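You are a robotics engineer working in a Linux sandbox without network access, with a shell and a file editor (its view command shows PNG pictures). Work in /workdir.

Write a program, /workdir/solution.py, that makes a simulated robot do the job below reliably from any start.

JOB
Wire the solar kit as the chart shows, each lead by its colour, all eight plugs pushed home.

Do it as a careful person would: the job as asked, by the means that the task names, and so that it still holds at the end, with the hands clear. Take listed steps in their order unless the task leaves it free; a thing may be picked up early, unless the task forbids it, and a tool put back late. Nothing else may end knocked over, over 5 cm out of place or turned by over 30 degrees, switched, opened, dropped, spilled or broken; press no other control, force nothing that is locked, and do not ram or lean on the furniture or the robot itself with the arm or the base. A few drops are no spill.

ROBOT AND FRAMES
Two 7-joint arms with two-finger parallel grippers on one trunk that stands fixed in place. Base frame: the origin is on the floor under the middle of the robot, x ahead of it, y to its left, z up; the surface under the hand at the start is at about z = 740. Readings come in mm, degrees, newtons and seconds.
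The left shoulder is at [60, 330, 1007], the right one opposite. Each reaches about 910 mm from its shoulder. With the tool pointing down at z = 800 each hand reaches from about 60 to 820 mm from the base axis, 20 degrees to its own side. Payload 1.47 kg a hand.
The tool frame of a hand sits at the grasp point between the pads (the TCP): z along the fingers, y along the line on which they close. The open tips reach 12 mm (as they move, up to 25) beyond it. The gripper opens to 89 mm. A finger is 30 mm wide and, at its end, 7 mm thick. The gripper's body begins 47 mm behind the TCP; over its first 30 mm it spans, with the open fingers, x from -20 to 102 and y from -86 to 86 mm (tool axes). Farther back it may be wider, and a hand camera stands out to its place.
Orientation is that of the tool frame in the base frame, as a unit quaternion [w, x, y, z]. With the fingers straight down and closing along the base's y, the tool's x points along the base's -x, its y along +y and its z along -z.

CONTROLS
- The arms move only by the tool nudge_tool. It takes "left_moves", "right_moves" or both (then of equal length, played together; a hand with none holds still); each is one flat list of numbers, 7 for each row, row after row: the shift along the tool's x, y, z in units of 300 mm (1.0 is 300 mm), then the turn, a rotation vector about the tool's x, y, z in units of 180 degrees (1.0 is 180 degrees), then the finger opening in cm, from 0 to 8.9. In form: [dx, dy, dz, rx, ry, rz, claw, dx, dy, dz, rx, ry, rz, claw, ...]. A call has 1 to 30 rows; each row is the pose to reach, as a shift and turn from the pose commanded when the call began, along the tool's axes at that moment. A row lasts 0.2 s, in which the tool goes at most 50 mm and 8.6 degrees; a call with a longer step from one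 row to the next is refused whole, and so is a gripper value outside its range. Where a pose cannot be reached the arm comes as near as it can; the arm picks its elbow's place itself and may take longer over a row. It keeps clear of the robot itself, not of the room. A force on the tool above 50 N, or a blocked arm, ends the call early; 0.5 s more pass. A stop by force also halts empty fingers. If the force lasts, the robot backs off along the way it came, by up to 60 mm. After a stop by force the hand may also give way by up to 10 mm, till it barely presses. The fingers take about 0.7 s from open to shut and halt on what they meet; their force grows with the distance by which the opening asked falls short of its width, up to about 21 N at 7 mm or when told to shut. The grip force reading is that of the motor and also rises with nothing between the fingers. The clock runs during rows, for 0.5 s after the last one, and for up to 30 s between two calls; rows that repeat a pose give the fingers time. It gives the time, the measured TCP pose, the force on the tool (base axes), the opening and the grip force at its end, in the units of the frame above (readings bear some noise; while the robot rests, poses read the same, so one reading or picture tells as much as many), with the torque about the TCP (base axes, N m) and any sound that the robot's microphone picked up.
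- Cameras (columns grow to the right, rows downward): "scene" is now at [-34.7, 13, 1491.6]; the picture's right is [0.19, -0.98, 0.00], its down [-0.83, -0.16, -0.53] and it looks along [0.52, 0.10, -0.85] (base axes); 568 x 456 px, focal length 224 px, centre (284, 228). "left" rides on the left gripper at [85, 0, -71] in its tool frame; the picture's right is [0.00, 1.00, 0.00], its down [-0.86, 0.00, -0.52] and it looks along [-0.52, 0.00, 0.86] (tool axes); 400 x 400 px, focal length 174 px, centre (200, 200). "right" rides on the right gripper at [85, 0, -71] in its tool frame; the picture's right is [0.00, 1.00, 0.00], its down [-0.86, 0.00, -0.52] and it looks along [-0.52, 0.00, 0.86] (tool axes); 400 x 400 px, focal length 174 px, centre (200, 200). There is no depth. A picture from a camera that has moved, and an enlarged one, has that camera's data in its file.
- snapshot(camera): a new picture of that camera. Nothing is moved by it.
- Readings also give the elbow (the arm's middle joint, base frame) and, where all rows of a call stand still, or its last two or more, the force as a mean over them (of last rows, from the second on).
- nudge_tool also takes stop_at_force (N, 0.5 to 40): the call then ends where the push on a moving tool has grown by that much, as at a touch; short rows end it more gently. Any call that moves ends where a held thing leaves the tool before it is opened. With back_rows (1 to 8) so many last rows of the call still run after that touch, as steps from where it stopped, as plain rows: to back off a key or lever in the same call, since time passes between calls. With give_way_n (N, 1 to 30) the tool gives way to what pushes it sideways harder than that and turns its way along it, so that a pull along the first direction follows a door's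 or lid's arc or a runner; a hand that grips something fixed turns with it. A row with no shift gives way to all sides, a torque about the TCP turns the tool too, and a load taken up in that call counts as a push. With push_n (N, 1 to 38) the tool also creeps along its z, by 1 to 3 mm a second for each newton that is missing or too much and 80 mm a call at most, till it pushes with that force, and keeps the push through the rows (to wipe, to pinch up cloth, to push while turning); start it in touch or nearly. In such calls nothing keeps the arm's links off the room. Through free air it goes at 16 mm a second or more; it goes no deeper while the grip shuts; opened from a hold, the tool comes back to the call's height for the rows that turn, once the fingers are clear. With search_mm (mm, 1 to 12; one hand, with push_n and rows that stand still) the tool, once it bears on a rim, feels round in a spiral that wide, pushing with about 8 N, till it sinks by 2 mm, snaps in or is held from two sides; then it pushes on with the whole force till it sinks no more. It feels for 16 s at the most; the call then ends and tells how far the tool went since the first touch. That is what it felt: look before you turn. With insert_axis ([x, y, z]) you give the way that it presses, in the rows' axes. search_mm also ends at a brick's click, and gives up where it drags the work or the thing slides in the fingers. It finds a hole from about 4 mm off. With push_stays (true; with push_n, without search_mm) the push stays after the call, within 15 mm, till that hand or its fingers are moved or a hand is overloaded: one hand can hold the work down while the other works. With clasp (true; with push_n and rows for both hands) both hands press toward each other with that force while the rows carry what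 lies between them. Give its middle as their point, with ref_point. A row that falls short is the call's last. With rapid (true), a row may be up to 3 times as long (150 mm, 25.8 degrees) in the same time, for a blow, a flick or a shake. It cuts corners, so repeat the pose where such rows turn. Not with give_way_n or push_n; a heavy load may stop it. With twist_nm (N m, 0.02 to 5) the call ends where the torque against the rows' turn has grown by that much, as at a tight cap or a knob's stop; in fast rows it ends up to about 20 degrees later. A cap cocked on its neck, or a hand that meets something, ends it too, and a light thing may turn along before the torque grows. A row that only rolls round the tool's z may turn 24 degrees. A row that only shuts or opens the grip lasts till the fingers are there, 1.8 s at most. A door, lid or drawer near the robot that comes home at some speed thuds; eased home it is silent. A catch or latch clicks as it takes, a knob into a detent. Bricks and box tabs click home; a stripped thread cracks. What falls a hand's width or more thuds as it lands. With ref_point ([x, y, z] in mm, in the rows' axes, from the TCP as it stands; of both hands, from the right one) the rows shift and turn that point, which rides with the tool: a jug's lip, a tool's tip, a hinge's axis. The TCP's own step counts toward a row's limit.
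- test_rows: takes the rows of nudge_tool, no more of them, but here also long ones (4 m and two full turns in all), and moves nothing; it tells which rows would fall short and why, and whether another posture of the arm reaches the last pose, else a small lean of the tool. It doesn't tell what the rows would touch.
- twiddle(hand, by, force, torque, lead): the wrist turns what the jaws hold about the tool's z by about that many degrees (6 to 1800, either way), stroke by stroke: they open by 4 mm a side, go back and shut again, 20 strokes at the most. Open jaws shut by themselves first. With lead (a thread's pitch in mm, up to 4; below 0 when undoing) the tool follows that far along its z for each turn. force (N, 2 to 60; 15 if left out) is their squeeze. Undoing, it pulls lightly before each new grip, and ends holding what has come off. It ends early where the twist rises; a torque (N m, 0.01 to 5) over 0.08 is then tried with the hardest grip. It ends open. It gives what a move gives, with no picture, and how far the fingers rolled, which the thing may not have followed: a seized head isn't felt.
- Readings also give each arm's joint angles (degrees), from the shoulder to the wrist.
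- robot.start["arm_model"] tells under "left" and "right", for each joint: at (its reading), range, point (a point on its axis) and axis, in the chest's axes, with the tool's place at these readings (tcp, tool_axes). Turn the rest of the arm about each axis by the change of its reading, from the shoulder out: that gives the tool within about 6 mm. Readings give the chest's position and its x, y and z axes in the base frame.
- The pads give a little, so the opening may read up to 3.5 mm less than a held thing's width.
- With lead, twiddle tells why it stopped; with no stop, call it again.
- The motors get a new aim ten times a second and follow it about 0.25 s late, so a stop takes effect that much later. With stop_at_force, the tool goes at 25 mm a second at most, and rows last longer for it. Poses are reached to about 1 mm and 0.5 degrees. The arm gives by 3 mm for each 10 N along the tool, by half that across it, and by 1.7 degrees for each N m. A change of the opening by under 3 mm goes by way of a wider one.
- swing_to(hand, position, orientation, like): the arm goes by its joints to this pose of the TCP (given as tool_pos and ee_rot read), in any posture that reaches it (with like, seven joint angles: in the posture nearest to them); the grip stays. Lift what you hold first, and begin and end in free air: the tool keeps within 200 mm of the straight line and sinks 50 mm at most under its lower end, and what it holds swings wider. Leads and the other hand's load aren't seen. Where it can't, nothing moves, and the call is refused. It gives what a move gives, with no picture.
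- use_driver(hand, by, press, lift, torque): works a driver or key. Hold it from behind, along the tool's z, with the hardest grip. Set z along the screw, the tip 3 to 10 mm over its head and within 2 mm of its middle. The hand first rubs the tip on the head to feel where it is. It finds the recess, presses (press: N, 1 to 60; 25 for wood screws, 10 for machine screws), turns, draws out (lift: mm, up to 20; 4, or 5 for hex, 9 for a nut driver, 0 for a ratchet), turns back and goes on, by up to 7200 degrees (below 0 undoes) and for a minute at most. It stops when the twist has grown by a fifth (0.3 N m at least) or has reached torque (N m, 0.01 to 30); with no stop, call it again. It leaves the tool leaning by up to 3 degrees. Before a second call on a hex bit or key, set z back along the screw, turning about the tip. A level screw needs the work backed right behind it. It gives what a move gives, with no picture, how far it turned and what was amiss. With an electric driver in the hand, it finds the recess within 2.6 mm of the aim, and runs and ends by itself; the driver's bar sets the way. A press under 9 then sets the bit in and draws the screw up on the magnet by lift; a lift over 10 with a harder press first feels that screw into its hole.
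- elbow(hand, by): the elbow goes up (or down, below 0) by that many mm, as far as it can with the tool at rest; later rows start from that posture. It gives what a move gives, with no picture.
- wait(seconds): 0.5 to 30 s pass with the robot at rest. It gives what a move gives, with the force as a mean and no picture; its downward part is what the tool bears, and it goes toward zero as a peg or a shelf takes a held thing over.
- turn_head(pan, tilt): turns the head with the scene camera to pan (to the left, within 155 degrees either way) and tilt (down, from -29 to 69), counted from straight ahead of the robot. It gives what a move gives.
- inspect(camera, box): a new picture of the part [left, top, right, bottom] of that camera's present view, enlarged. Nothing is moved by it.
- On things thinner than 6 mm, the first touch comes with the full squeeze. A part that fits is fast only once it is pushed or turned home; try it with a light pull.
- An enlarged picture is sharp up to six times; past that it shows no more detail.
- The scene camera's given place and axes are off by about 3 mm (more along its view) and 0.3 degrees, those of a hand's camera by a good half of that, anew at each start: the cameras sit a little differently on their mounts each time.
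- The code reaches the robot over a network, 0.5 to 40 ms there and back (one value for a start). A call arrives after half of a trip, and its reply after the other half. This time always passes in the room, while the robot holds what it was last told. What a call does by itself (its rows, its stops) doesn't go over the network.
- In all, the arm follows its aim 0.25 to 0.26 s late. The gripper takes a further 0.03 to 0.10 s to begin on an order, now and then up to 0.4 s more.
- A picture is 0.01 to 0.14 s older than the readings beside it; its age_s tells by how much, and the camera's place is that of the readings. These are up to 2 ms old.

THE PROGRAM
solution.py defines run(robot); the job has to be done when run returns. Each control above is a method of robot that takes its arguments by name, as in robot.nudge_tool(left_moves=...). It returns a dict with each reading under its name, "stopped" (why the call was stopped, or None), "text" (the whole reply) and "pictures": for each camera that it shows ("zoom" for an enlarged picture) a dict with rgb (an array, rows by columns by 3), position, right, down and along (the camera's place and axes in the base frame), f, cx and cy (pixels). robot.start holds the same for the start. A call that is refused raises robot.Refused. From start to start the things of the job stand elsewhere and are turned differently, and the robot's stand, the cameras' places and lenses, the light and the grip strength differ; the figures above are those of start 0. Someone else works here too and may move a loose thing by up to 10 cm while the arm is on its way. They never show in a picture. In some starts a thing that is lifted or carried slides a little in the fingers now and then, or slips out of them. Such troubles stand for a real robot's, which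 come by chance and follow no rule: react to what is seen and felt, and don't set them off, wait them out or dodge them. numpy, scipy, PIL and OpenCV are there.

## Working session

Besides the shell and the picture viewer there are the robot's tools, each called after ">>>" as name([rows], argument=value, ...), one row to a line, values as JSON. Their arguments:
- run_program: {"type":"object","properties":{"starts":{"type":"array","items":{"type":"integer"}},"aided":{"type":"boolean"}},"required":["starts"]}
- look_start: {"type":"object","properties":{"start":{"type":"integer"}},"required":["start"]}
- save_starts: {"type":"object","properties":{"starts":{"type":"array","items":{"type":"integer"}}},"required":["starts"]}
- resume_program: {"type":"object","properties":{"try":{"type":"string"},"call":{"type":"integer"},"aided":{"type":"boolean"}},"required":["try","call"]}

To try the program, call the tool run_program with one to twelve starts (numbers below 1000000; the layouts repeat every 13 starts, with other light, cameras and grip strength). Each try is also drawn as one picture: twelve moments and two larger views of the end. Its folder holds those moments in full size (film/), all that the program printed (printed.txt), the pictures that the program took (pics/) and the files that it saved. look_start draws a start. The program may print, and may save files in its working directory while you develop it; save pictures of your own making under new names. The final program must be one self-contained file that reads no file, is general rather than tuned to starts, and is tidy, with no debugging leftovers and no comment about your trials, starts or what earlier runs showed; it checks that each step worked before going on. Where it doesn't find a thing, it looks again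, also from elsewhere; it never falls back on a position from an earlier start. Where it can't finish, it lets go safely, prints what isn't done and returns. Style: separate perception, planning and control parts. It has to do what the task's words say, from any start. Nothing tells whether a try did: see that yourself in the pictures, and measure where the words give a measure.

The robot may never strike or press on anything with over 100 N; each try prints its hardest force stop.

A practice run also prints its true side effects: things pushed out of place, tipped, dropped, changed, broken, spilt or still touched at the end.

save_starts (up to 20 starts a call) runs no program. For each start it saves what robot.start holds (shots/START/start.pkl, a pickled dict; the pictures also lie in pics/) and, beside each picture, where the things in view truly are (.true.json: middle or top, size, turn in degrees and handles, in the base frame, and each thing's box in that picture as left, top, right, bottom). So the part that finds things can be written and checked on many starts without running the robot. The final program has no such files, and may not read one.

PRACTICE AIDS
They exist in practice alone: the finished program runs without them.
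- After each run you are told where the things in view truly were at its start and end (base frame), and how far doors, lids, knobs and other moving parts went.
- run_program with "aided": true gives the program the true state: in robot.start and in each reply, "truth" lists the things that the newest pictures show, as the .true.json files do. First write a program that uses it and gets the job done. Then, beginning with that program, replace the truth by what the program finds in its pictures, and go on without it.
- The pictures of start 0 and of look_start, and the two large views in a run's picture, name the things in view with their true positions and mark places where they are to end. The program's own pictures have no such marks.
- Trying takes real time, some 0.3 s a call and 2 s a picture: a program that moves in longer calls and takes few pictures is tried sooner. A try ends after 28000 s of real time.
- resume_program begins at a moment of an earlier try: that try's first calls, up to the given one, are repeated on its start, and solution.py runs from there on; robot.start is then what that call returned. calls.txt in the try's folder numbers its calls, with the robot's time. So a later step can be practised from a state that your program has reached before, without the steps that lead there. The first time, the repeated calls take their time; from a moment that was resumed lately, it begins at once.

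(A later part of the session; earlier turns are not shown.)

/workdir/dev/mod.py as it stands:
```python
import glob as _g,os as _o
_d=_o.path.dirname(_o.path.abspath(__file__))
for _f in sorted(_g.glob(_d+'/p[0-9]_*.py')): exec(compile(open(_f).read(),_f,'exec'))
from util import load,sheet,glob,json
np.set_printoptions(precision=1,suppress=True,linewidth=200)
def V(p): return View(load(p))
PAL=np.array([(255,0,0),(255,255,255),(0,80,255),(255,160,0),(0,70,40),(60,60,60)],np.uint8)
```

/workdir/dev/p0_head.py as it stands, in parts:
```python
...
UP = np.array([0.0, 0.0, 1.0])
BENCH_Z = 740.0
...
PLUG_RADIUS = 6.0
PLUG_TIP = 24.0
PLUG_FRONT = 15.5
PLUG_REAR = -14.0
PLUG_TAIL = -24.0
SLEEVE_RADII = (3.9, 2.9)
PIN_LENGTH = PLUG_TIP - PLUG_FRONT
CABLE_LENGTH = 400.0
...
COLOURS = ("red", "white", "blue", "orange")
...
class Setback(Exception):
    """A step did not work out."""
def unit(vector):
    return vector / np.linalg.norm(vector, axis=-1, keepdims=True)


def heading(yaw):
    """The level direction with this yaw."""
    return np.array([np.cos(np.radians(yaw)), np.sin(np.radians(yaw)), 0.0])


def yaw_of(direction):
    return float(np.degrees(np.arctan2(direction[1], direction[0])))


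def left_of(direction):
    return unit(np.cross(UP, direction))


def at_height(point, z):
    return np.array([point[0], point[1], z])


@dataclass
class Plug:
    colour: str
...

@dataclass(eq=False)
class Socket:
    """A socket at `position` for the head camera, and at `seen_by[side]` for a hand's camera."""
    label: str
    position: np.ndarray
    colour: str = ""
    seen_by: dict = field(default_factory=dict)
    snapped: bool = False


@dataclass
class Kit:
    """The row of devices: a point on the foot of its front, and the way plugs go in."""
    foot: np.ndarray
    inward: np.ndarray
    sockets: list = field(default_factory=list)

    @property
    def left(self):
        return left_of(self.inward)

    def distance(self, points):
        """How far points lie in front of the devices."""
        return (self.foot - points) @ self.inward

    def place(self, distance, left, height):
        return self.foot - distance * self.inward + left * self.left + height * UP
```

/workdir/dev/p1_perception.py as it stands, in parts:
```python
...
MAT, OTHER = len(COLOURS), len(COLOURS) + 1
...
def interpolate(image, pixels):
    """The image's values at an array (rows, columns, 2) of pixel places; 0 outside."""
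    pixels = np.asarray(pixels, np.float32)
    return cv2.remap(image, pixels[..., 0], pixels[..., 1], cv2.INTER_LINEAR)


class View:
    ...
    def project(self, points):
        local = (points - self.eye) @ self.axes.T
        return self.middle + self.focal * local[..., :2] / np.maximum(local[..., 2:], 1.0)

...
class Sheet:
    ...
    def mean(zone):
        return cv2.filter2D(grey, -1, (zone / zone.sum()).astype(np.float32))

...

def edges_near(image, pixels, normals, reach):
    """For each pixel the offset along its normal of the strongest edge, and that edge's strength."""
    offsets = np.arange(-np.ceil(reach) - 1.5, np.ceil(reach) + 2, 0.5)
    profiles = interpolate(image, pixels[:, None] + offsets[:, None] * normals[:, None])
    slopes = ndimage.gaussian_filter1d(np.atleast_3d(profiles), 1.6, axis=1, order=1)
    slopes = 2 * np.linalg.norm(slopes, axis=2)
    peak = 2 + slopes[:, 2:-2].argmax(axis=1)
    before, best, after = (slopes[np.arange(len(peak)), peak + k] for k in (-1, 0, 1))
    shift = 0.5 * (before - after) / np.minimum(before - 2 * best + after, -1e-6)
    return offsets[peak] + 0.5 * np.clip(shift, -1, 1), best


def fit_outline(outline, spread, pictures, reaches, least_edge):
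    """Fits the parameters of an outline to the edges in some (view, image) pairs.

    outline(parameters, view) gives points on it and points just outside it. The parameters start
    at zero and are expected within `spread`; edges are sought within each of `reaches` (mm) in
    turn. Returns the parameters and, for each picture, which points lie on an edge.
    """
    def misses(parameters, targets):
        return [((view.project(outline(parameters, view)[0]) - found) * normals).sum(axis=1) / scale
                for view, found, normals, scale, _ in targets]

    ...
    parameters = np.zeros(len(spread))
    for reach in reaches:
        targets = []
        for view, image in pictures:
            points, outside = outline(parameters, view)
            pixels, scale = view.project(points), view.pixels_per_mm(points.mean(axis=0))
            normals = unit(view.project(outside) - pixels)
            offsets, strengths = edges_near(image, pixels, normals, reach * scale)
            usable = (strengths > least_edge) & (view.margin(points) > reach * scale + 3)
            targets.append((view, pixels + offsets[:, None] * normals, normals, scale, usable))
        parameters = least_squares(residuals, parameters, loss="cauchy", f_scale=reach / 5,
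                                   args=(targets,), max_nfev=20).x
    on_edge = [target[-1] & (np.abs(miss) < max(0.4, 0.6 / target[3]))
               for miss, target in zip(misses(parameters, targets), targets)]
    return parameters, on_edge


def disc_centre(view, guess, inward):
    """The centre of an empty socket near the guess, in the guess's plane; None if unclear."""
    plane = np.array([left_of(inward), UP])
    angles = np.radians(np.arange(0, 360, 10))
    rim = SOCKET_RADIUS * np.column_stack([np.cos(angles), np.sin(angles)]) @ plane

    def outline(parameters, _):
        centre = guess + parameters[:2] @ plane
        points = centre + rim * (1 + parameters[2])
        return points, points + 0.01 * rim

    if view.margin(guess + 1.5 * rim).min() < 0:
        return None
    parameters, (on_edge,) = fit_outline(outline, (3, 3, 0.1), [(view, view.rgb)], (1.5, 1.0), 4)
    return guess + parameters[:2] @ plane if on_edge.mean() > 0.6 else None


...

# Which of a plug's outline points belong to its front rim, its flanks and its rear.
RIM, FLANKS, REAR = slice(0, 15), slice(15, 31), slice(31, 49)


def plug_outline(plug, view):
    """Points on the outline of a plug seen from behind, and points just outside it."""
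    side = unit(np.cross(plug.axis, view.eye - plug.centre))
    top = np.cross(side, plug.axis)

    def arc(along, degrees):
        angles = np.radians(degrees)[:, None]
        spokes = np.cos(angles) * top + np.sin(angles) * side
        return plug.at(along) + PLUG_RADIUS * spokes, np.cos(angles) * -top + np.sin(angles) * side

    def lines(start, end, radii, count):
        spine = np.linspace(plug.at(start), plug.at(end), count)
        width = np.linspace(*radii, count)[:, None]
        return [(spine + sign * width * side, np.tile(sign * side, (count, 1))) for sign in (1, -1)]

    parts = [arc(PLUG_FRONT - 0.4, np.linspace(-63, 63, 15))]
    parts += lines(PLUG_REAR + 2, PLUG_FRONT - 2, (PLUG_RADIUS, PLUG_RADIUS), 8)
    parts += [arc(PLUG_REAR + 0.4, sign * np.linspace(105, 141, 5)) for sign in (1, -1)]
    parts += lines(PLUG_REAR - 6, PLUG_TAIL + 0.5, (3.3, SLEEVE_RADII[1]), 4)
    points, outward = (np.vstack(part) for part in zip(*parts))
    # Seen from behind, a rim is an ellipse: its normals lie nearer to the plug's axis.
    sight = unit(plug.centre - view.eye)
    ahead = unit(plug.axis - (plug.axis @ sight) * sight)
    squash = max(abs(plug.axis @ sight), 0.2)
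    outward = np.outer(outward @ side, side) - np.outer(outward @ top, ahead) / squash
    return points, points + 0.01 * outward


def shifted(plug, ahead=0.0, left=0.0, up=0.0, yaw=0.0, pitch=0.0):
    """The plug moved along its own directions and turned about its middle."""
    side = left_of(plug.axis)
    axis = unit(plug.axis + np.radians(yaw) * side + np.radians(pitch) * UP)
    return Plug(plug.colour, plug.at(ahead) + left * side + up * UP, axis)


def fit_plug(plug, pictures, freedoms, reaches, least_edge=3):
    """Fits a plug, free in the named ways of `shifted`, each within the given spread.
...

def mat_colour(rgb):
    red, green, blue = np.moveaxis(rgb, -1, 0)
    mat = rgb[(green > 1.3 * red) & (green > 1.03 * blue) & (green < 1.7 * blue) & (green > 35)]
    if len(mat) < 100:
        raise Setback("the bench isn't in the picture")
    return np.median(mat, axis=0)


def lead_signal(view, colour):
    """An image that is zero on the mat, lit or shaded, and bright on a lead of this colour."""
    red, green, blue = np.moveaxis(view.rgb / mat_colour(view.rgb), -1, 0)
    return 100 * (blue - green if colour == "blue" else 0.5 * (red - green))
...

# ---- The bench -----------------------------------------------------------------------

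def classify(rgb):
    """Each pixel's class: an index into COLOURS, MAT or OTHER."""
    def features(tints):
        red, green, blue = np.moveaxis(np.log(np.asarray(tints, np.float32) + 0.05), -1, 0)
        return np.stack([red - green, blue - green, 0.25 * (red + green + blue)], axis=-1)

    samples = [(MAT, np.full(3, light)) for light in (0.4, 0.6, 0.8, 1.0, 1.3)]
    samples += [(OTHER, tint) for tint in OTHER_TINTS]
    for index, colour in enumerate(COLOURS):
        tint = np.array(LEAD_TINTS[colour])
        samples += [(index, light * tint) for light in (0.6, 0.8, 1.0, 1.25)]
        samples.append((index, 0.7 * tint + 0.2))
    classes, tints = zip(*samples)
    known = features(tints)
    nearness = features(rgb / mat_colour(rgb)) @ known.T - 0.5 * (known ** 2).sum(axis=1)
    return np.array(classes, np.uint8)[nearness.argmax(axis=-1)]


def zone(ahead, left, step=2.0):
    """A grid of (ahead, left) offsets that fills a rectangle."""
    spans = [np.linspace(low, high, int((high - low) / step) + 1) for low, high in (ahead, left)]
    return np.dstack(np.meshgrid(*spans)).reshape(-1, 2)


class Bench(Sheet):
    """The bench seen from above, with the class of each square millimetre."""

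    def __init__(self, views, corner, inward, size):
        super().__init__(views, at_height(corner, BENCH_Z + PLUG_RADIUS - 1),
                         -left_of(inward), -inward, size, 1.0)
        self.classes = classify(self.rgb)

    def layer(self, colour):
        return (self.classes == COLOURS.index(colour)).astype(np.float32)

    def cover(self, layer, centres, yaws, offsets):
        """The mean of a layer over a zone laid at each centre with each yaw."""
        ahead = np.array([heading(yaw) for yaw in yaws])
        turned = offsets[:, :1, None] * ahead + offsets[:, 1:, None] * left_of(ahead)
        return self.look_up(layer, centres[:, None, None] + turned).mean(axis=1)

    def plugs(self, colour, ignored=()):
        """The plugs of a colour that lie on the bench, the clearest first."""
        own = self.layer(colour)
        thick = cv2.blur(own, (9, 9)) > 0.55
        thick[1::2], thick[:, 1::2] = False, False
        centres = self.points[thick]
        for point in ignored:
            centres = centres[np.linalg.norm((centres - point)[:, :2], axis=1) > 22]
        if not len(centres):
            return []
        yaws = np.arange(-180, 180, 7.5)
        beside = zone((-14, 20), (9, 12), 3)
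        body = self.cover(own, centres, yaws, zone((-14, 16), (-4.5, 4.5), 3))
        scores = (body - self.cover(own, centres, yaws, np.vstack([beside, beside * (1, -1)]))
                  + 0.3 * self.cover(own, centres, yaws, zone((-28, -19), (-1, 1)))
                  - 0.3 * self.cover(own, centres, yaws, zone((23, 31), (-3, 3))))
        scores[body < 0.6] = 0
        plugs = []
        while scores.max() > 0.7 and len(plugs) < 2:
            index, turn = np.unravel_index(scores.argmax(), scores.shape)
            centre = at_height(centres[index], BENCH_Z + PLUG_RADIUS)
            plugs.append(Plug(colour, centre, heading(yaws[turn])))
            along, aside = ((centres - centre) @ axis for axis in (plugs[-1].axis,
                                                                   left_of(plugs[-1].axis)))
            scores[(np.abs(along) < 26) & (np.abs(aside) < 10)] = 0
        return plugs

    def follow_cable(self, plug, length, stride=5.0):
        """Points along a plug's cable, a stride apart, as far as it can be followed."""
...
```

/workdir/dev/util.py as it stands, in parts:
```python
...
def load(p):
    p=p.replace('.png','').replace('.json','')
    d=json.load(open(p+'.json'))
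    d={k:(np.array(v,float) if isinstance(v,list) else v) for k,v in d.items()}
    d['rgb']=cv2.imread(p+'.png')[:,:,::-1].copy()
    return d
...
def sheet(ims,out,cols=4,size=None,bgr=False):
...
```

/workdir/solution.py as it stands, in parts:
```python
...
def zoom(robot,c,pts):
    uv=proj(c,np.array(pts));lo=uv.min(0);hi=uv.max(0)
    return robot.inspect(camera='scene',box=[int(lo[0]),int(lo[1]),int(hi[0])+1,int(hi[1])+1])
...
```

View /workdir/v.png

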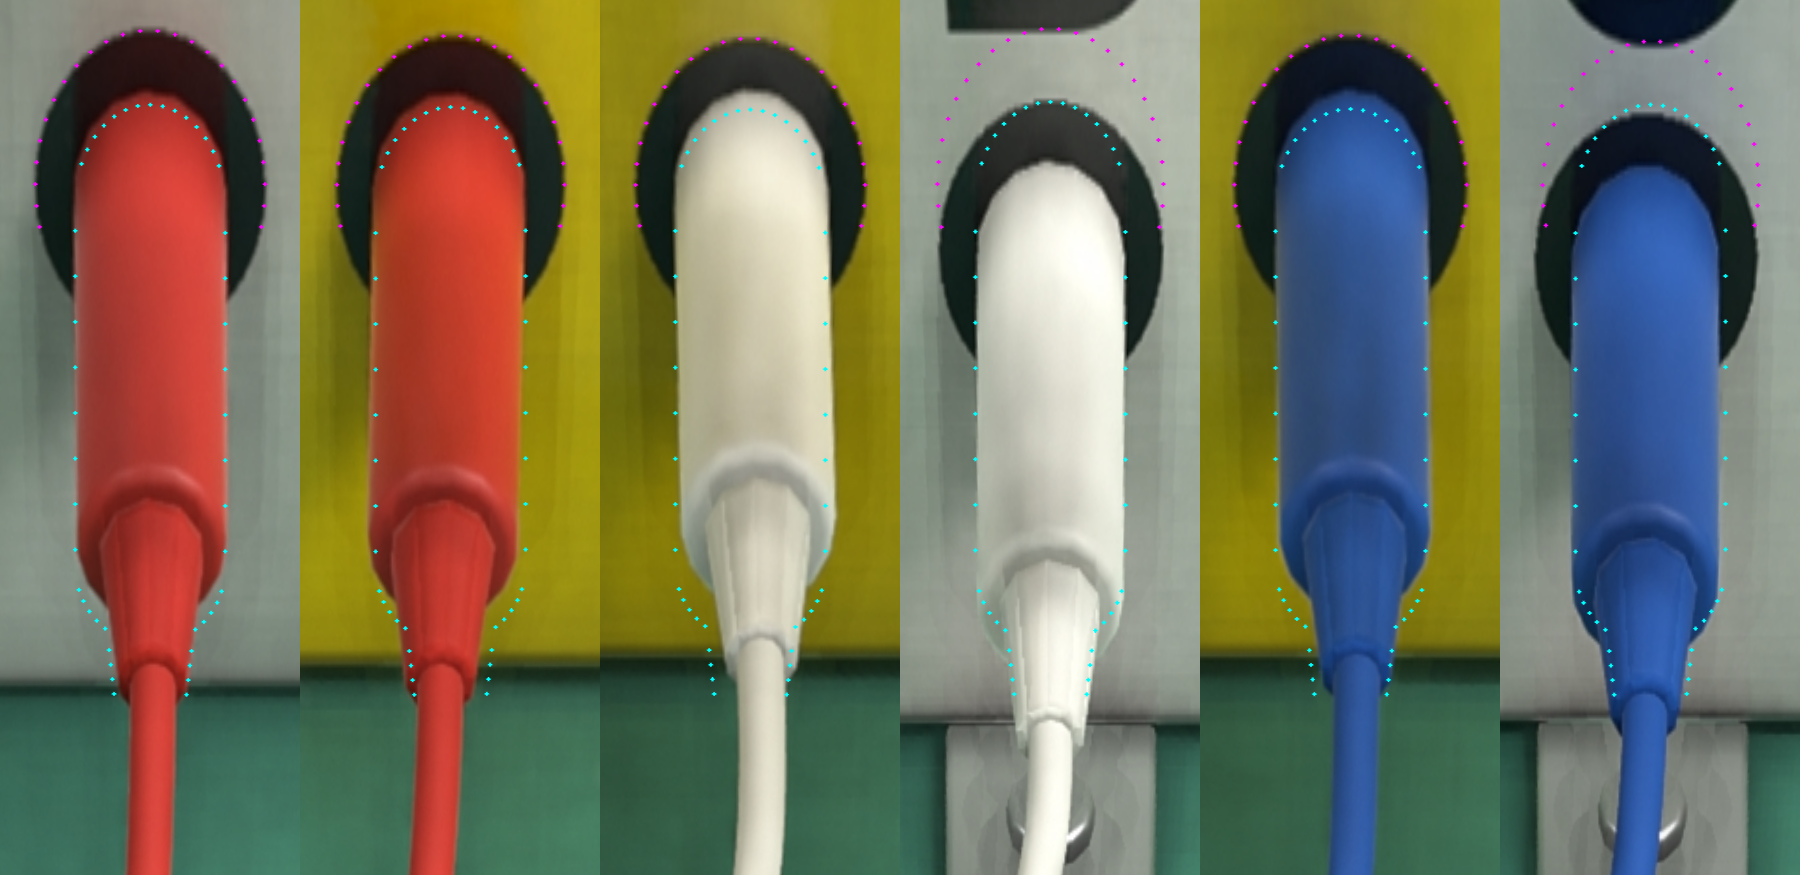

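```bash
cd /workdir/dev; python - <<'E'
import json,glob,collections
z=collections.Counter()
for f in glob.glob('../runs/008*/truth.json'):
    for t in json.load(open(f)):
        if 'plug' not in t['name']: z[(t['name'],tuple(t.get('foot_top_z',[])))]+=1
for k,v in sorted(z.items()): print(k,v)
E
python - <<'E'
s=open('p0_head.py').read()
s=s.replace('''PLUG_FRONT = 15.5
PLUG_REAR = -14.0
PLUG_TAIL = -24.0
SLEEVE_RADII = (3.9, 2.9)
''','''PLUG_FRONT = 16.0
PLUG_REAR = -13.0
PLUG_TAIL = -24.0
SLEEVE_RADII = (4.1, 2.8)
''')
old=s[s.index('@dataclass\nclass Plug'):s.index('@dataclass\nclass Kit')]
new='''@dataclass(eq=False)
class Plug:
    colour: str
    centre: np.ndarray
    axis: np.ndarray

    def at(self, along):
        return self.centre + along * self.axis


@dataclass(eq=False)
class Socket:
    """A socket at `position` for the head camera, and at `seen_by[side]` for a hand's camera."""
    label: str
    position: np.ndarray
    colour: str = ""
    seen_by: dict = field(default_factory=dict)
    filled: bool = False
    checked: bool = False

    def seated_plug(self, inward, side=None):
        """Its plug, pushed home, as that hand's camera or else the head camera would see it."""
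        mouth = self.seen_by.get(side, self.position)
        return Plug(self.colour, mouth - PLUG_FRONT * inward, inward)


'''
s=s.replace(old,new)
open('p0_head.py','w').write(s)

s=open('p1_perception.py').read()
old=s[s.index('def edges_near'):s.index('def fit_outline')]
new='''def edges_near(image, pixels, normals, reach):
    """For each pixel the offset along its normal of the image's steepest fall, and that slope."""
    offsets = np.arange(-np.ceil(reach) - 1.5, np.ceil(reach) + 2, 0.5)
    profiles = interpolate(image, pixels[:, None] + offsets[:, None] * normals[:, None])
    slopes = -2 * ndimage.gaussian_filter1d(profiles, 1.6, axis=1, order=1)
    peak = 2 + slopes[:, 2:-2].argmax(axis=1)
    before, best, after = (slopes[np.arange(len(peak)), peak + k] for k in (-1, 0, 1))
    shift = 0.5 * (before - after) / np.minimum(before - 2 * best + after, -1e-6)
    return offsets[peak] + 0.5 * np.clip(shift, -1, 1), best


'''
s=s.replace(old,new)
s=s.replace('''def fit_outline(outline, spread, pictures, reaches, least_edge):
    """Fits the parameters of an outline to the edges in some (view, image) pairs.
''','''def fit_outline(outline, spread, pictures, reaches):
    """Fits the parameters of a bright thing's outline to the edges in some (view, image) pairs.
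''')
s=s.replace("usable = (strengths > least_edge) &","usable = (strengths > 2) &")
s=s.replace('''    parameters, (on_edge,) = fit_outline(outline, (3, 3, 0.1), [(view, view.rgb)], (1.5, 1.0), 4)
''','''    darkness = -view.rgb.max(axis=2)
    parameters, (on_edge,) = fit_outline(outline, (3, 3, 0.1), [(view, darkness)], (1.5, 1.0))
''')
old=s[s.index("# Which of a plug's outline points"):s.index('# ---- The bench')]
new='''# Which of a plug's outline points belong to its front rim, its flanks and its rear.
RIM, FLANKS, REAR = slice(0, 15), slice(15, 31), slice(31, None)


def plug_outline(plug, view):
    """Points on the outline of a plug seen from behind, and points just outside it."""
    side = unit(np.cross(plug.axis, view.eye - plug.centre))
    top = np.cross(side, plug.axis)
    sight = unit(plug.centre - view.eye)
    # A rim is seen as an ellipse, whose normals lean toward the plug's axis.
    ahead = unit(plug.axis - (plug.axis @ sight) * sight) / max(abs(plug.axis @ sight), 0.2)

    def arc(along, radius, degrees):
        cos, sin = np.cos(np.radians(degrees))[:, None], np.sin(np.radians(degrees))[:, None]
        return plug.at(along) + radius * (cos * top + sin * side), cos * ahead + sin * side

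    def line(ends, radii, sign, count):
        spine = np.linspace(plug.at(ends[0]), plug.at(ends[1]), count)
        width = sign * np.linspace(*radii, count)[:, None]
        return spine + width * side, np.tile(sign * side, (count, 1))

    parts = [arc(PLUG_FRONT - 0.7, PLUG_RADIUS, np.linspace(-63, 63, 15))]
    for sign in (1, -1):
        parts.append(line((PLUG_REAR + 2, PLUG_FRONT - 3), (PLUG_RADIUS, PLUG_RADIUS), sign, 8))
    for sign in (1, -1):
        parts += [arc(PLUG_REAR + 0.5, PLUG_RADIUS, sign * np.linspace(105, 138, 4)),
                  line((PLUG_TAIL + 4, PLUG_TAIL + 1), (SLEEVE_RADIUS + 0.5, SLEEVE_RADIUS), sign, 3),
                  arc(PLUG_TAIL + 0.5, SLEEVE_RADIUS, sign * np.linspace(105, 130, 3))]
    points, outward = (np.vstack(part) for part in zip(*parts))
    return points, points + 0.01 * outward


def shifted(plug, ahead=0.0, left=0.0, up=0.0, yaw=0.0, pitch=0.0):
    """The plug moved along its own directions and turned about the front of its body."""
    side = left_of(plug.axis)
    axis = unit(plug.axis + np.radians(yaw) * side + np.radians(pitch) * UP)
    front = plug.at(PLUG_FRONT + ahead) + left * side + up * UP
    return Plug(plug.colour, front - PLUG_FRONT * axis, axis)


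def lead_signal(view, colour):
    """An image in which a lead of this colour is brighter than the bench and the devices."""
    red, green, blue = np.moveaxis(view.rgb, -1, 0)
    if colour == "white":
        return view.rgb.min(axis=2)
    if colour == "blue":
        return np.maximum(blue - green, -0.2 * blue)
    return red - green


def fit_plug(plug, views, freedoms):
    """Fits a plug that is free in the named ways of `shifted`, each within the given spread.

    Returns the fitted plug and the shares of its front rim, flanks and rear found on edges.
    """
    def moved(parameters):
        return shifted(plug, **dict(zip(freedoms, parameters)))

    pictures = [(view, lead_signal(view, plug.colour)) for view in views]
    parameters, on_edge = fit_outline(lambda p, view: plug_outline(moved(p), view),
                                      list(freedoms.values()), pictures, (3.0, 2.0, 1.0, 1.0))
    shares = [min(found[part].mean() for found in on_edge) for part in (RIM, FLANKS, REAR)]
    return moved(parameters), shares


def measure_lying_plug(guess, views):
    """The exact pose of a plug on the bench, or None; two views also give its height and pitch."""
    freedoms = {"ahead": 5, "left": 5, "yaw": 10}
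    if len(views) > 1:
        freedoms.update(up=5, pitch=2)
    plug, (rim, flanks, _) = fit_plug(guess, views, freedoms)
    return plug if rim > 0.45 and flanks > 0.45 else None


def measure_held_plug(expected, view):
    """The pose of a plug between the fingers; None if it is far from the expected one."""
    plug, (rim, _, rear) = fit_plug(expected, [view], {"ahead": 1, "left": 3, "up": 1, "pitch": 3})
    return plug if rim > 0.45 and rear > 0.3 else None


def measure_plugged_plug(seated, view):
    """The pose of a plug in its socket, given the pose it has when home; None if it isn't seen."""
    freedoms = {"ahead": 5, "left": 1, "yaw": 4, "pitch": 6}
    plug, (rim, flanks, _) = fit_plug(shifted(seated, ahead=-2), [view], freedoms)
    return plug if rim > 0.45 and flanks > 0.45 else None


'''
s=s.replace(old,new)
old=s[s.index("def classify(rgb):"):s.index("    def features(tints)")]
new='''def mat_colour(rgb):
    red, green, blue = np.moveaxis(rgb, -1, 0)
    mat = rgb[(green > 1.3 * red) & (green > 1.03 * blue) & (green < 1.7 * blue) & (green > 35)]
    if len(mat) < 100:
        raise Setback("the bench isn't in the picture")
    return np.median(mat, axis=0)


def classify(rgb, mat):
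    """Each pixel's class, given the mat's colour: an index into COLOURS, MAT or OTHER."""
'''
s=s.replace(old,new).replace("features(rgb / mat_colour(rgb))","features(rgb / mat)").replace("self.classes = classify(self.rgb)","self.classes = classify(self.rgb, mat_colour(self.rgb))")
s=s.replace('''class Bench(Sheet):
    """The bench seen from above, with the class of each square millimetre."""

    def __init__(self, views, corner, inward, size):
        super().__init__(views, at_height(corner, BENCH_Z + PLUG_RADIUS - 1),
                         -left_of(inward), -inward, size, 1.0)
''','''def shows_plug(view, plug):
    """Whether a plug's colour is seen all along the place given for it."""
    offsets = [zone((along, along + 8), (-3, 3), 1.5) for along in (-10, -2, 6)]
    points = plug.centre + np.array(offsets) @ (plug.axis, left_of(plug.axis))
    classes = classify(interpolate(view.rgb, view.project(points)), mat_colour(view.rgb))
    return bool((classes == COLOURS.index(plug.colour)).mean(axis=1).min() > 0.5)


class Bench(Sheet):
    """A patch of the bench seen from above, with the class of each square millimetre."""

    def __init__(self, view, middle, inward, size):
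        left = left_of(inward)
        corner = at_height(middle, BENCH_Z + PLUG_RADIUS - 1) + np.dot(size, (left, inward)) / 2
        super().__init__([view], corner, -left, -inward, size, 1.0)
''')
s=s.replace('''    def cover(self, layer''','''    def clutter(self, but=None):
        """The layer of all that isn't mat, or a lead of the colour `but`."""
        free = self.classes == MAT
        if but:
            free |= self.classes == COLOURS.index(but)
        return ndimage.binary_opening(~free).astype(np.float32)

    def cover(self, layer''')
s=s.replace("def plugs(self, colour, ignored=()):","def plugs(self, colour):").replace('''        for point in ignored:
            centres = centres[np.linalg.norm((centres - point)[:, :2], axis=1) > 22]
''','')
open('p1_perception.py','w').write(s)
s=open('p0_head.py').read()
open('p0_head.py','w').write(s.replace("SLEEVE_RADII = (4.1, 2.8)","SLEEVE_RADIUS = 2.8"))
E
cat > t3.py <<'E'
from mod import *
import time
fs=sorted(glob.glob('../runs/007_start0/pics/*zoom.png'))
T=[('red',397,364,-103,330),('red',374,266,-102,160),('white',427,60,-66,110),('white',468,-31,-73,-160),('blue',379,109,-106,60),('blue',347,14,-105,-230),('orange',432,-156,-125,10),('orange',375,-237,-139,-90)]
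def draw(v,p,im=None,col=(255,255,0)):
    im=v.rgb.astype(np.uint8).copy() if im is None else im
    for q in v.project(plug_outline(p,v)[0]): cv2.circle(im,tuple((q*16).round().astype(int)),16,col,-1,cv2.LINE_AA,4)
    return im[110:,100:300]
ims=[]
for k,(c,x,y,yaw,sy) in enumerate(T):
    v=V(fs[4*k]);g=Plug(c,np.array([x,y,746.]),heading(yaw+90))
    p,sh=fit_plug(g,[v],{"ahead": 5, "left": 5, "yaw": 10})
    print(c,np.array([(p.centre-g.centre)@g.axis,(p.centre-g.centre)@left_of(g.axis),yaw_of(p.axis)-yaw-90,*sh]))
    ims.append(draw(v,p))
    for j in (1,2):
        w=V(fs[4*k+j]);e=Plug(c,w.eye+w.axes.T@v.axes@(p.centre-v.eye),w.axes.T@v.axes@p.axis)
        h,sh=fit_plug(e,[w],{"ahead": 1, "left": 3, "up": 1, "pitch": 3})
        print('   held',h.at(24)-e.at(24),'pitch %.1f'%np.degrees(h.axis[2]-e.axis[2]),np.array(sh))
        ims.append(draw(w,h))
    v=V(fs[4*k+3]);g=Plug(c,np.array([524,sy,782.])+(p.centre-g.centre)@g.axis*heading(0)+[0,.6,0],heading(0))
    p,sh=fit_plug(shifted(g,ahead=-2),[v],{"ahead": 5, "left": 1, "yaw": 4, "pitch": 6})
    print('   seated',p.at(16)-g.at(16),np.degrees(p.axis[1:]),np.array(sh))
    ims.append(draw(v,p))
sheet(ims,'../v.png',8,330)
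E
python t3.py
```

```text
('blue lead', ()) 12
('lamp tower', (740.0, 780.0)) 12
('lantern cell', (744.0, 794.0)) 36
('orange lead', ()) 12
('red lead', ()) 12
('white lead', ()) 12
red [-1.4  0.5 -0.3  0.   1.   1. ]
   held [-0.2 -0.3 -0.7] pitch -2.1 [1.  0.3 0.8]
   held [-3.5 -0.3 -1.1] pitch -1.3 [0.9 0.5 1. ]
   seated [-1.1  0.1  0. ] [ 0.3 -3.2] [1. 1. 1.]
red [-1.6  0.4 -0.1  0.1  1.   1. ]
   held [-0.2 -0.  -1.2] pitch -2.0 [1.  0.4 0.8]
   held [-0.2  0.  -3. ] pitch 0.3 [0.9 0.6 0.9]
   seated [-0.9  0.2  0. ] [-1.  -3.3] [1. 1. 1.]
white [-1.5 -0.2  0.3  0.2  1.   1. ]
   held [-0.8 -0.5 -0.6] pitch -2.1 [1.  0.4 1. ]
   held [-4.3 -0.6  5.9] pitch 7.5 [0.6 0.4 0.8]
   seated [-1.1  0.1  0. ] [ 1.2 -5.2] [1. 1. 1.]
white [-3.4  0.3 -0.2  1.   1.   0.3]
   held [-0.  -0.2 -0.5] pitch -3.1 [1.  0.5 0.5]
   held [ 0.  -0.1 -1.6] pitch -1.3 [1.  0.8 0.6]
   seated [-0.6  0.5  0. ] [ 0.  -3.3] [1.  1.  0.7]
blue [-1.3  0.1  0.5  0.1  1.   1. ]
   held [ 0.  -0.3 -1. ] pitch -2.3 [0.9 0.2 1. ]
   held [-0.1 -0.3 -2.8] pitch 0.1 [0.9 0.3 1. ]
   seated [-1.  -0.1  0. ] [ 0.6 -4.1] [1.  0.9 1. ]
blue [-2.4  0.3 -0.4  0.1  1.   1. ]
   held [-0.   0.4 -1.1] pitch -2.0 [1.  0.5 0.9]
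   held [-0.1  0.3 -4.9] pitch -3.6 [1.  0.6 1. ]
   seated [-1.4  0.4  0. ] [-0.2 -6. ] [1. 1. 1.]
orange [-2.4  1.  -0.4  0.5  1.   1. ]
   held [-0.3 -0.4 -0.3] pitch -0.9 [1.  0.4 0.8]
   held [-3.3 -0.1 -0.1] pitch -0.7 [0.5 0.5 1. ]
   seated [-1.8  0.6  0. ] [-1.3 -2.6] [1. 1. 1.]
orange [-2.5  0.5 -0.3  0.3  1.   1. ]
   held [-0.4 -0.4 -0.9] pitch -1.7 [1.  0.4 0.9]
   held [-0.6 -0.4 -2.4] pitch 1.1 [1.  0.6 1. ]
   seated [-1.6  0.4  0. ] [ 0.  -3.7] [1. 1. 1.]
```

View /workdir/v.png

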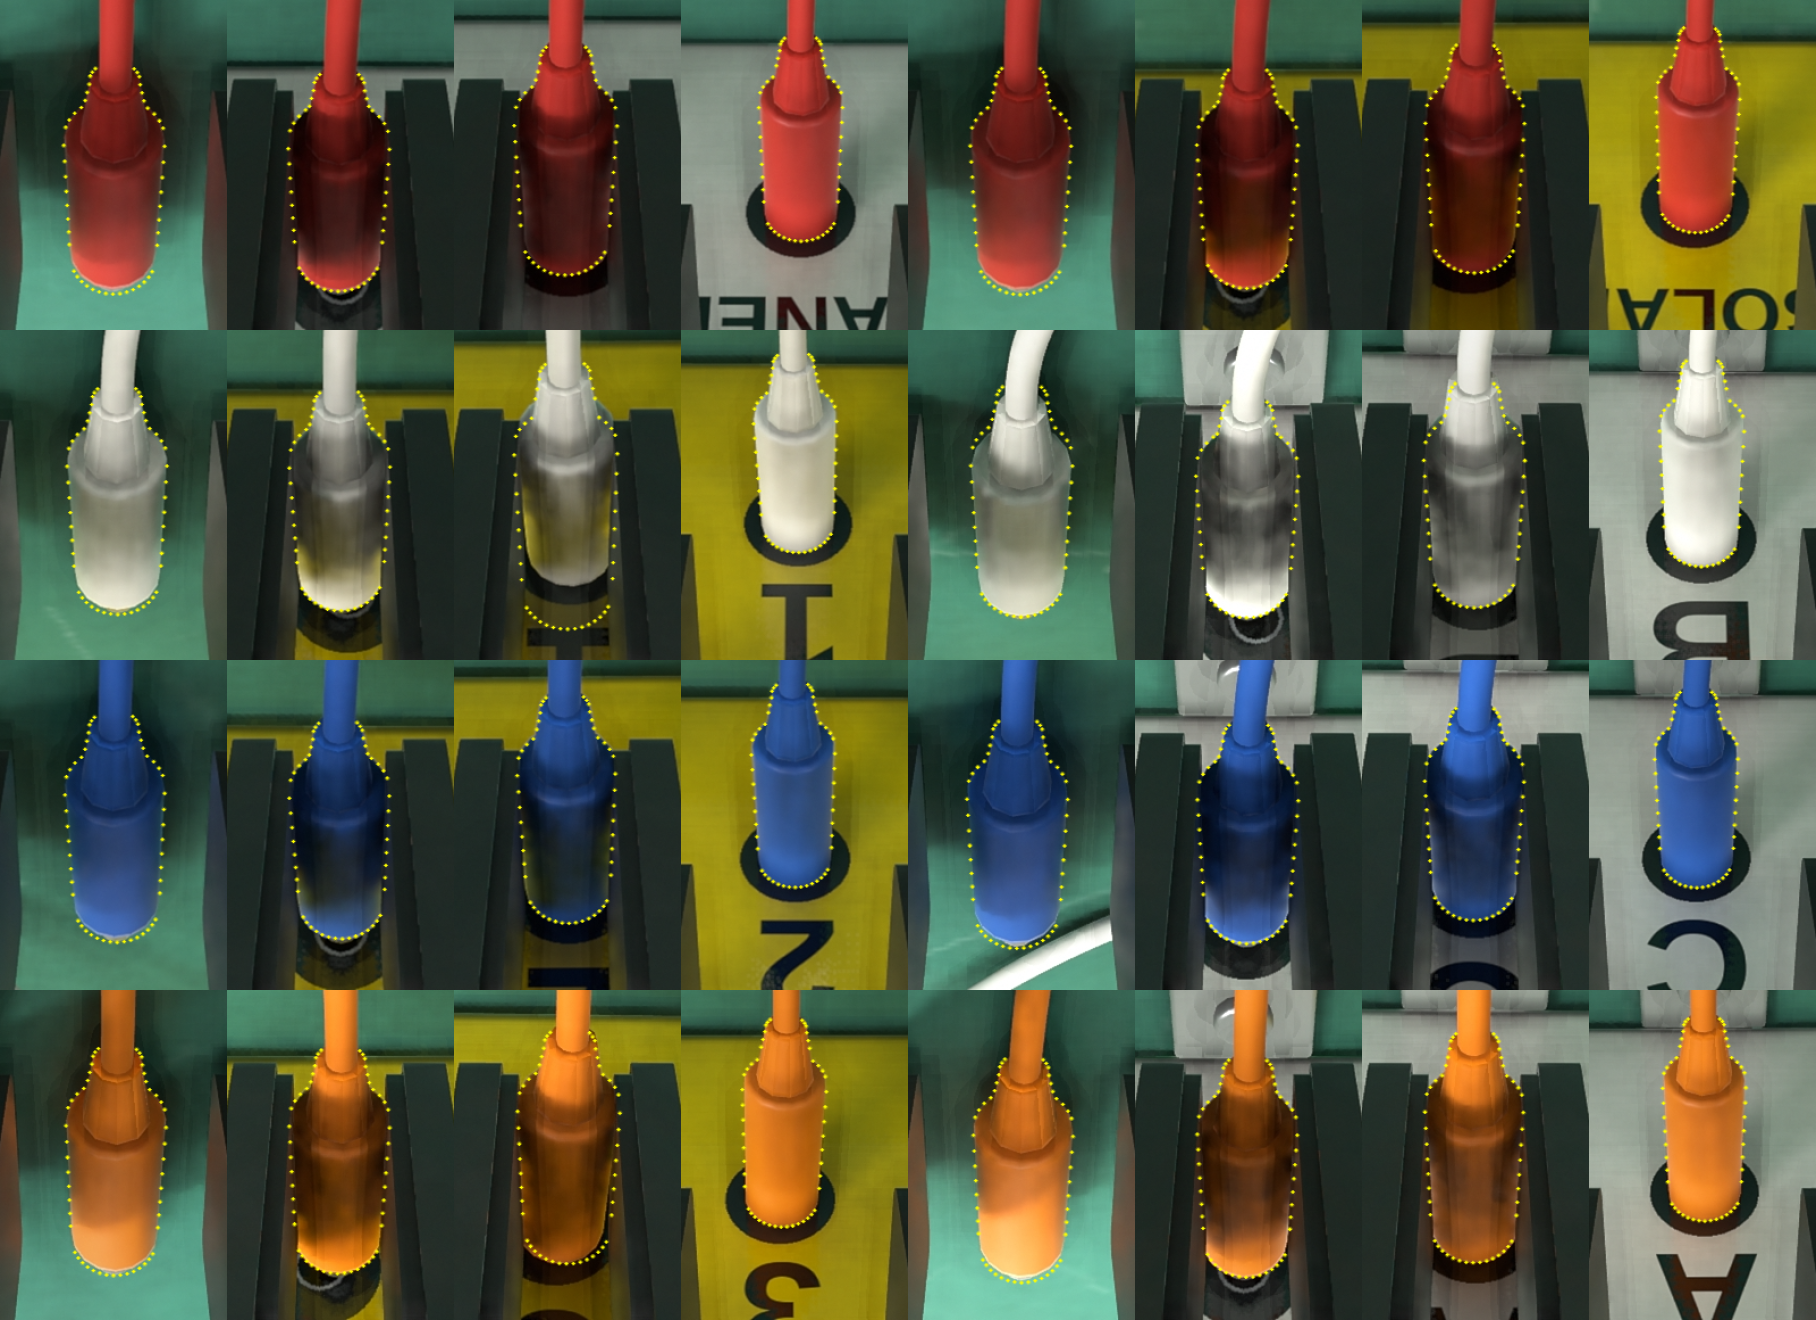

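```bash
cd /workdir/dev; sed -i 's/arc(PLUG_FRONT - 0.7, PLUG_RADIUS/arc(PLUG_FRONT - 1.8, PLUG_RADIUS/; s/(PLUG_REAR + 2, PLUG_FRONT - 3)/(PLUG_REAR + 2, PLUG_FRONT - 4)/' p1_perception.py; python t3.py | grep -v "^   held \[-[34]"
cat > p2_planning.py <<'E'
# ======================================================================================
# Planning
# ======================================================================================

SIDES = ("left", "right")

# The gripper, in its tool frame: the forward corner of the finger tips, and its other corners.
FINGER_CORNER = np.array([-15.0, 0.0, 25.0])
FINGER_WIDTH = 30.0
GRIPPER_CORNERS = np.array([(x, sign * y, z) for sign in (1, -1) for x, y, z in (
    (-15, 20, 25), (15, 20, 25), (-20, 86, -47), (102, 86, -47), (-56, 30, -79), (115, 30, -60))])

# The fingers lean forward, so that the gripper's body stays clear of the devices.
LEAN = 16.0
FINGER_CLEARANCE = 0.4
GRIP_SETBACK = 5.0
DEVICE_HEIGHT = 155.0
CARRY_HEIGHT = 66.0
MOST_CROWDING = 0.03


@dataclass
class Pose:
    position: np.ndarray
    rotation: np.ndarray

    def moved(self, shift):
        return Pose(self.position + shift, self.rotation)

    def to_base(self, local):
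        return self.position + local @ self.rotation.T

    def to_tool(self, points):
        return (points - self.position) @ self.rotation

    def turn_to(self, other):
        """The rotation vector, in this pose's axes, that leads to the other."""
        return Rotation.from_matrix(self.rotation.T @ other.rotation).as_rotvec(degrees=True)

    def toward(self, other, share):
        turn = Rotation.from_rotvec(share * self.turn_to(other), degrees=True).as_matrix()
        return Pose(self.position + share * (other.position - self.position), self.rotation @ turn)

    def take(self, plug):
        """A plug of the base frame in this tool frame."""
        return Plug(plug.colour, self.to_tool(plug.centre), plug.axis @ self.rotation)

    def carry(self, held):
        """A plug of this tool frame in the base frame."""
        return Plug(held.colour, self.to_base(held.centre), self.rotation @ held.axis)


def attitude(direction, lean):
    """The tool's axes with the fingers down, leaning toward a direction and closing across it."""
    turn = Rotation.from_euler("ZY", (yaw_of(direction), -lean), degrees=True)
    return turn.as_matrix() @ np.diag([-1.0, 1.0, -1.0])


def finger_pose(corner, direction, lean=LEAN):
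    """The pose that puts the finger tips' forward corner at a point."""
    rotation = attitude(direction, lean)
    return Pose(corner - rotation @ FINGER_CORNER, rotation)


def bench_pose(corner, direction, lean=LEAN):
    """As `finger_pose`, at the height where the finger tips just clear the bench."""
    height = BENCH_Z + FINGER_CLEARANCE + FINGER_WIDTH * np.sin(np.radians(lean))
    return finger_pose(at_height(corner, height), direction, lean)


def grasp_pose(plug):
    return bench_pose(plug.at(PLUG_FRONT - GRIP_SETBACK), plug.axis)


def sleeve_pose(plug):
    """The grip behind a plug's body, from where the fingers push against its shoulder."""
    return finger_pose(plug.at(PLUG_REAR - 1.5) - 2.5 * UP, plug.axis)


def cable_pose(point, direction):
    return bench_pose(point + FINGER_WIDTH / 2 * direction, direction, lean=0)


def hover_pose(grasp, kit):
    """A viewpoint above a grasp and beside it, on the side away from the devices."""
    aside = grasp.rotation[:, 1]
    return grasp.moved(65 * UP - np.copysign(55, aside @ kit.inward) * aside)


def socket_viewpoint(socket, kit, left):
    return finger_pose(socket.position - 35 * kit.inward + left * kit.left + 60 * UP, kit.inward)


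def aiming_pose(held, tip, direction):
    """The pose that holds a plug level, pointing along a direction, with its tip at a point."""
    lean = np.degrees(np.arctan2(held.axis[2], -held.axis[0]))
    rotation = attitude(direction, np.clip(lean, LEAN - 2, LEAN + 8))
    return Pose(tip - rotation @ held.at(PLUG_TIP), rotation)


def carry_route(grasp, held, mouth, kit):
    """From a grasp up and over the seated plugs, and down to just before a socket."""
    before = aiming_pose(held, mouth - 22 * kit.inward, kit.inward)
    rise = BENCH_Z + CARRY_HEIGHT - mouth[2]
    return [grasp.moved((CARRY_HEIGHT - PLUG_RADIUS) * UP),
            before.moved(rise * UP - 10 * kit.inward), before]


def clears_devices(pose, kit):
    corners = pose.to_base(GRIPPER_CORNERS)
    low = corners[corners[:, 2] < BENCH_Z + DEVICE_HEIGHT]
    # The fingers also have to stay behind plugs that are already seated.
    return kit.distance(low).min() > 10 and kit.distance(corners[:2]).min() > 30


def crowding(bench, centre, direction, colour, length=(-22, 12)):
    """How much of the room that the fingers need around a part of a lead is taken."""
    beside = zone(length, (10.5, 19.5), 1.5)
    place = (centre[None], [yaw_of(direction)])
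    flanks = bench.cover(bench.clutter(), *place, np.vstack([beside, beside * (1, -1)]))
    return (flanks + bench.cover(bench.clutter(colour), *place, zone(length, (-10, 10)))).item()


def can_grasp(bench, plug, kit):
    return (clears_devices(grasp_pose(plug), kit)
            and crowding(bench, plug.centre, plug.axis, plug.colour) < MOST_CROWDING)


@dataclass
class Task:
    """A lying plug, its socket, and the place of its lead's other end."""
    plug: Plug
    socket: Socket
    other_end: np.ndarray


def open_tasks(bench, kit):
    """The plugs on the bench, each with the socket on its side, in the order to take them."""
    tasks = []
    for colour in COLOURS:
        sockets = [socket for socket in kit.sockets if socket.colour == colour]
        empty = [socket for socket in sockets if not socket.filled]
        plugs = bench.plugs(colour)[:len(empty)] if empty else []
        plugs.sort(key=lambda plug: -plug.centre @ kit.left)
        ends = [plug.centre for plug in plugs] + [s.position for s in sockets if s.filled]
        for index, (plug, socket) in enumerate(zip(plugs, empty)):
            tasks.append(Task(plug, socket, ends[1 - index] if len(ends) == 2 else plug.centre))

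    def cost(task):
        # Wired cables come to lie near the devices, and a taut cable drags its other end along.
        span = np.linalg.norm(task.socket.position - task.other_end)
        return kit.distance(task.plug.centre) + 2 * max(0.0, span - 0.7 * CABLE_LENGTH)

    return sorted(tasks, key=cost)


def hands_for(point, kit):
    """Both sides, the one nearer to a point of the kit first."""
    middle = np.median([socket.position @ kit.left for socket in kit.sockets])
    return SIDES if point @ kit.left > middle else SIDES[::-1]


def free_spot(bench, task, kit):
    """A clear place near its socket where a plug can be laid, pointing at the devices."""
    taken = cv2.blur(bench.clutter(task.plug.colour) + bench.clutter(), (70, 110))
    distance = kit.distance(bench.points)
    span = np.linalg.norm(bench.points - task.other_end, axis=2)
    cost = (3000 * taken + 0.2 * np.abs((bench.points - task.socket.position) @ kit.left)
            + 0.3 * np.abs(distance - 130) + 2 * np.maximum(span - 0.6 * CABLE_LENGTH, 0))
    cost[(distance < 100) | (distance > 210)] = np.inf
    return bench.points.reshape(-1, 3)[cost.argmin()] - 15 * -kit.inward


def cable_grips(bench, plug, kit):
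    """Places to pinch a plug's cable, the best first: (point, way to the plug, length to it)."""
    path = bench.follow_cable(plug, 150)
    grips = []
    for index in range(4, len(path) - 3):
        point, direction = path[index - 2:index + 3].mean(axis=0), path[index - 3] - path[index + 3]
        direction = unit(direction)
        if clears_devices(cable_pose(point, direction), kit):
            length = np.linalg.norm(np.diff(path[:index + 1], axis=0), axis=1).sum() - PLUG_TAIL
            cost = length + 1000 * crowding(bench, point, direction, plug.colour, (-17, 17))
            grips.append((cost, point, direction, length))
    return [grip[1:] for grip in sorted(grips, key=lambda grip: grip[0])]
E
```

```text
red [-1.6  0.5 -0.3  1.   1.   1. ]
   held [-0.  -0.3 -0.1] pitch -1.3 [1.  0.3 0.8]
   seated [0.3 0.2 0. ] [ 0.3 -0.9] [1. 1. 1.]
red [-1.7  0.4 -0.1  1.   1.   1. ]
   held [-0.2 -0.1 -0.5] pitch -1.2 [1.  0.4 0.8]
   held [-0.3  0.  -2.1] pitch 1.2 [1.  0.7 1. ]
   seated [0.5 0.1 0. ] [-1.  -0.9] [1. 1. 1.]
white [-1.6 -0.2  0.3  1.   1.   0.9]
   held [-0.4 -0.5 -0. ] pitch -1.0 [1.  0.4 1. ]
   seated [0.1 0.1 0. ] [ 1.2 -3.1] [1. 1. 1.]
white [-2.2  0.3 -0.1  1.   1.   0.9]
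   held [-0.2 -0.1 -0.4] pitch -2.8 [1.  0.4 0.5]
   held [-0.2 -0.1 -0.9] pitch 1.5 [1.  0.8 0.5]
   seated [-0.5  0.5  0. ] [-0.  -0.8] [1.  1.  0.6]
blue [-1.4  0.1  0.4  1.   1.   1. ]
   held [ 0.1 -0.3 -0.3] pitch -1.4 [0.9 0.3 1. ]
   held [-0.2 -0.3 -1.9] pitch 1.0 [0.9 0.3 1. ]
   seated [ 0.4 -0.1  0. ] [ 0.6 -1.7] [1. 1. 1.]
blue [-2.5  0.3 -0.4  1.   1.   1. ]
   held [-0.1  0.4 -0.3] pitch -1.2 [1.  0.4 0.9]
   held [-0.1  0.3 -4.1] pitch -2.7 [1.  0.6 1. ]
   seated [-0.1  0.4  0. ] [-0.1 -4. ] [1. 1. 1.]
orange [-2.3  1.  -0.3  1.   1.   1. ]
   held [-0.2 -0.4  0.3] pitch 0.1 [1.  0.4 0.8]
   seated [-0.6  0.6  0. ] [-1.4  0. ] [1. 1. 1.]
orange [-2.4  0.5 -0.3  1.   1.   1. ]
   held [-0.6 -0.3 -0.2] pitch -0.8 [1.  0.3 0.9]
   held [-2.9 -0.4 -0.7] pitch 0.6 [1.  0.5 1. ]
   seated [-0.4  0.4  0. ] [ 0.1 -1.4] [1. 1. 1.]
```

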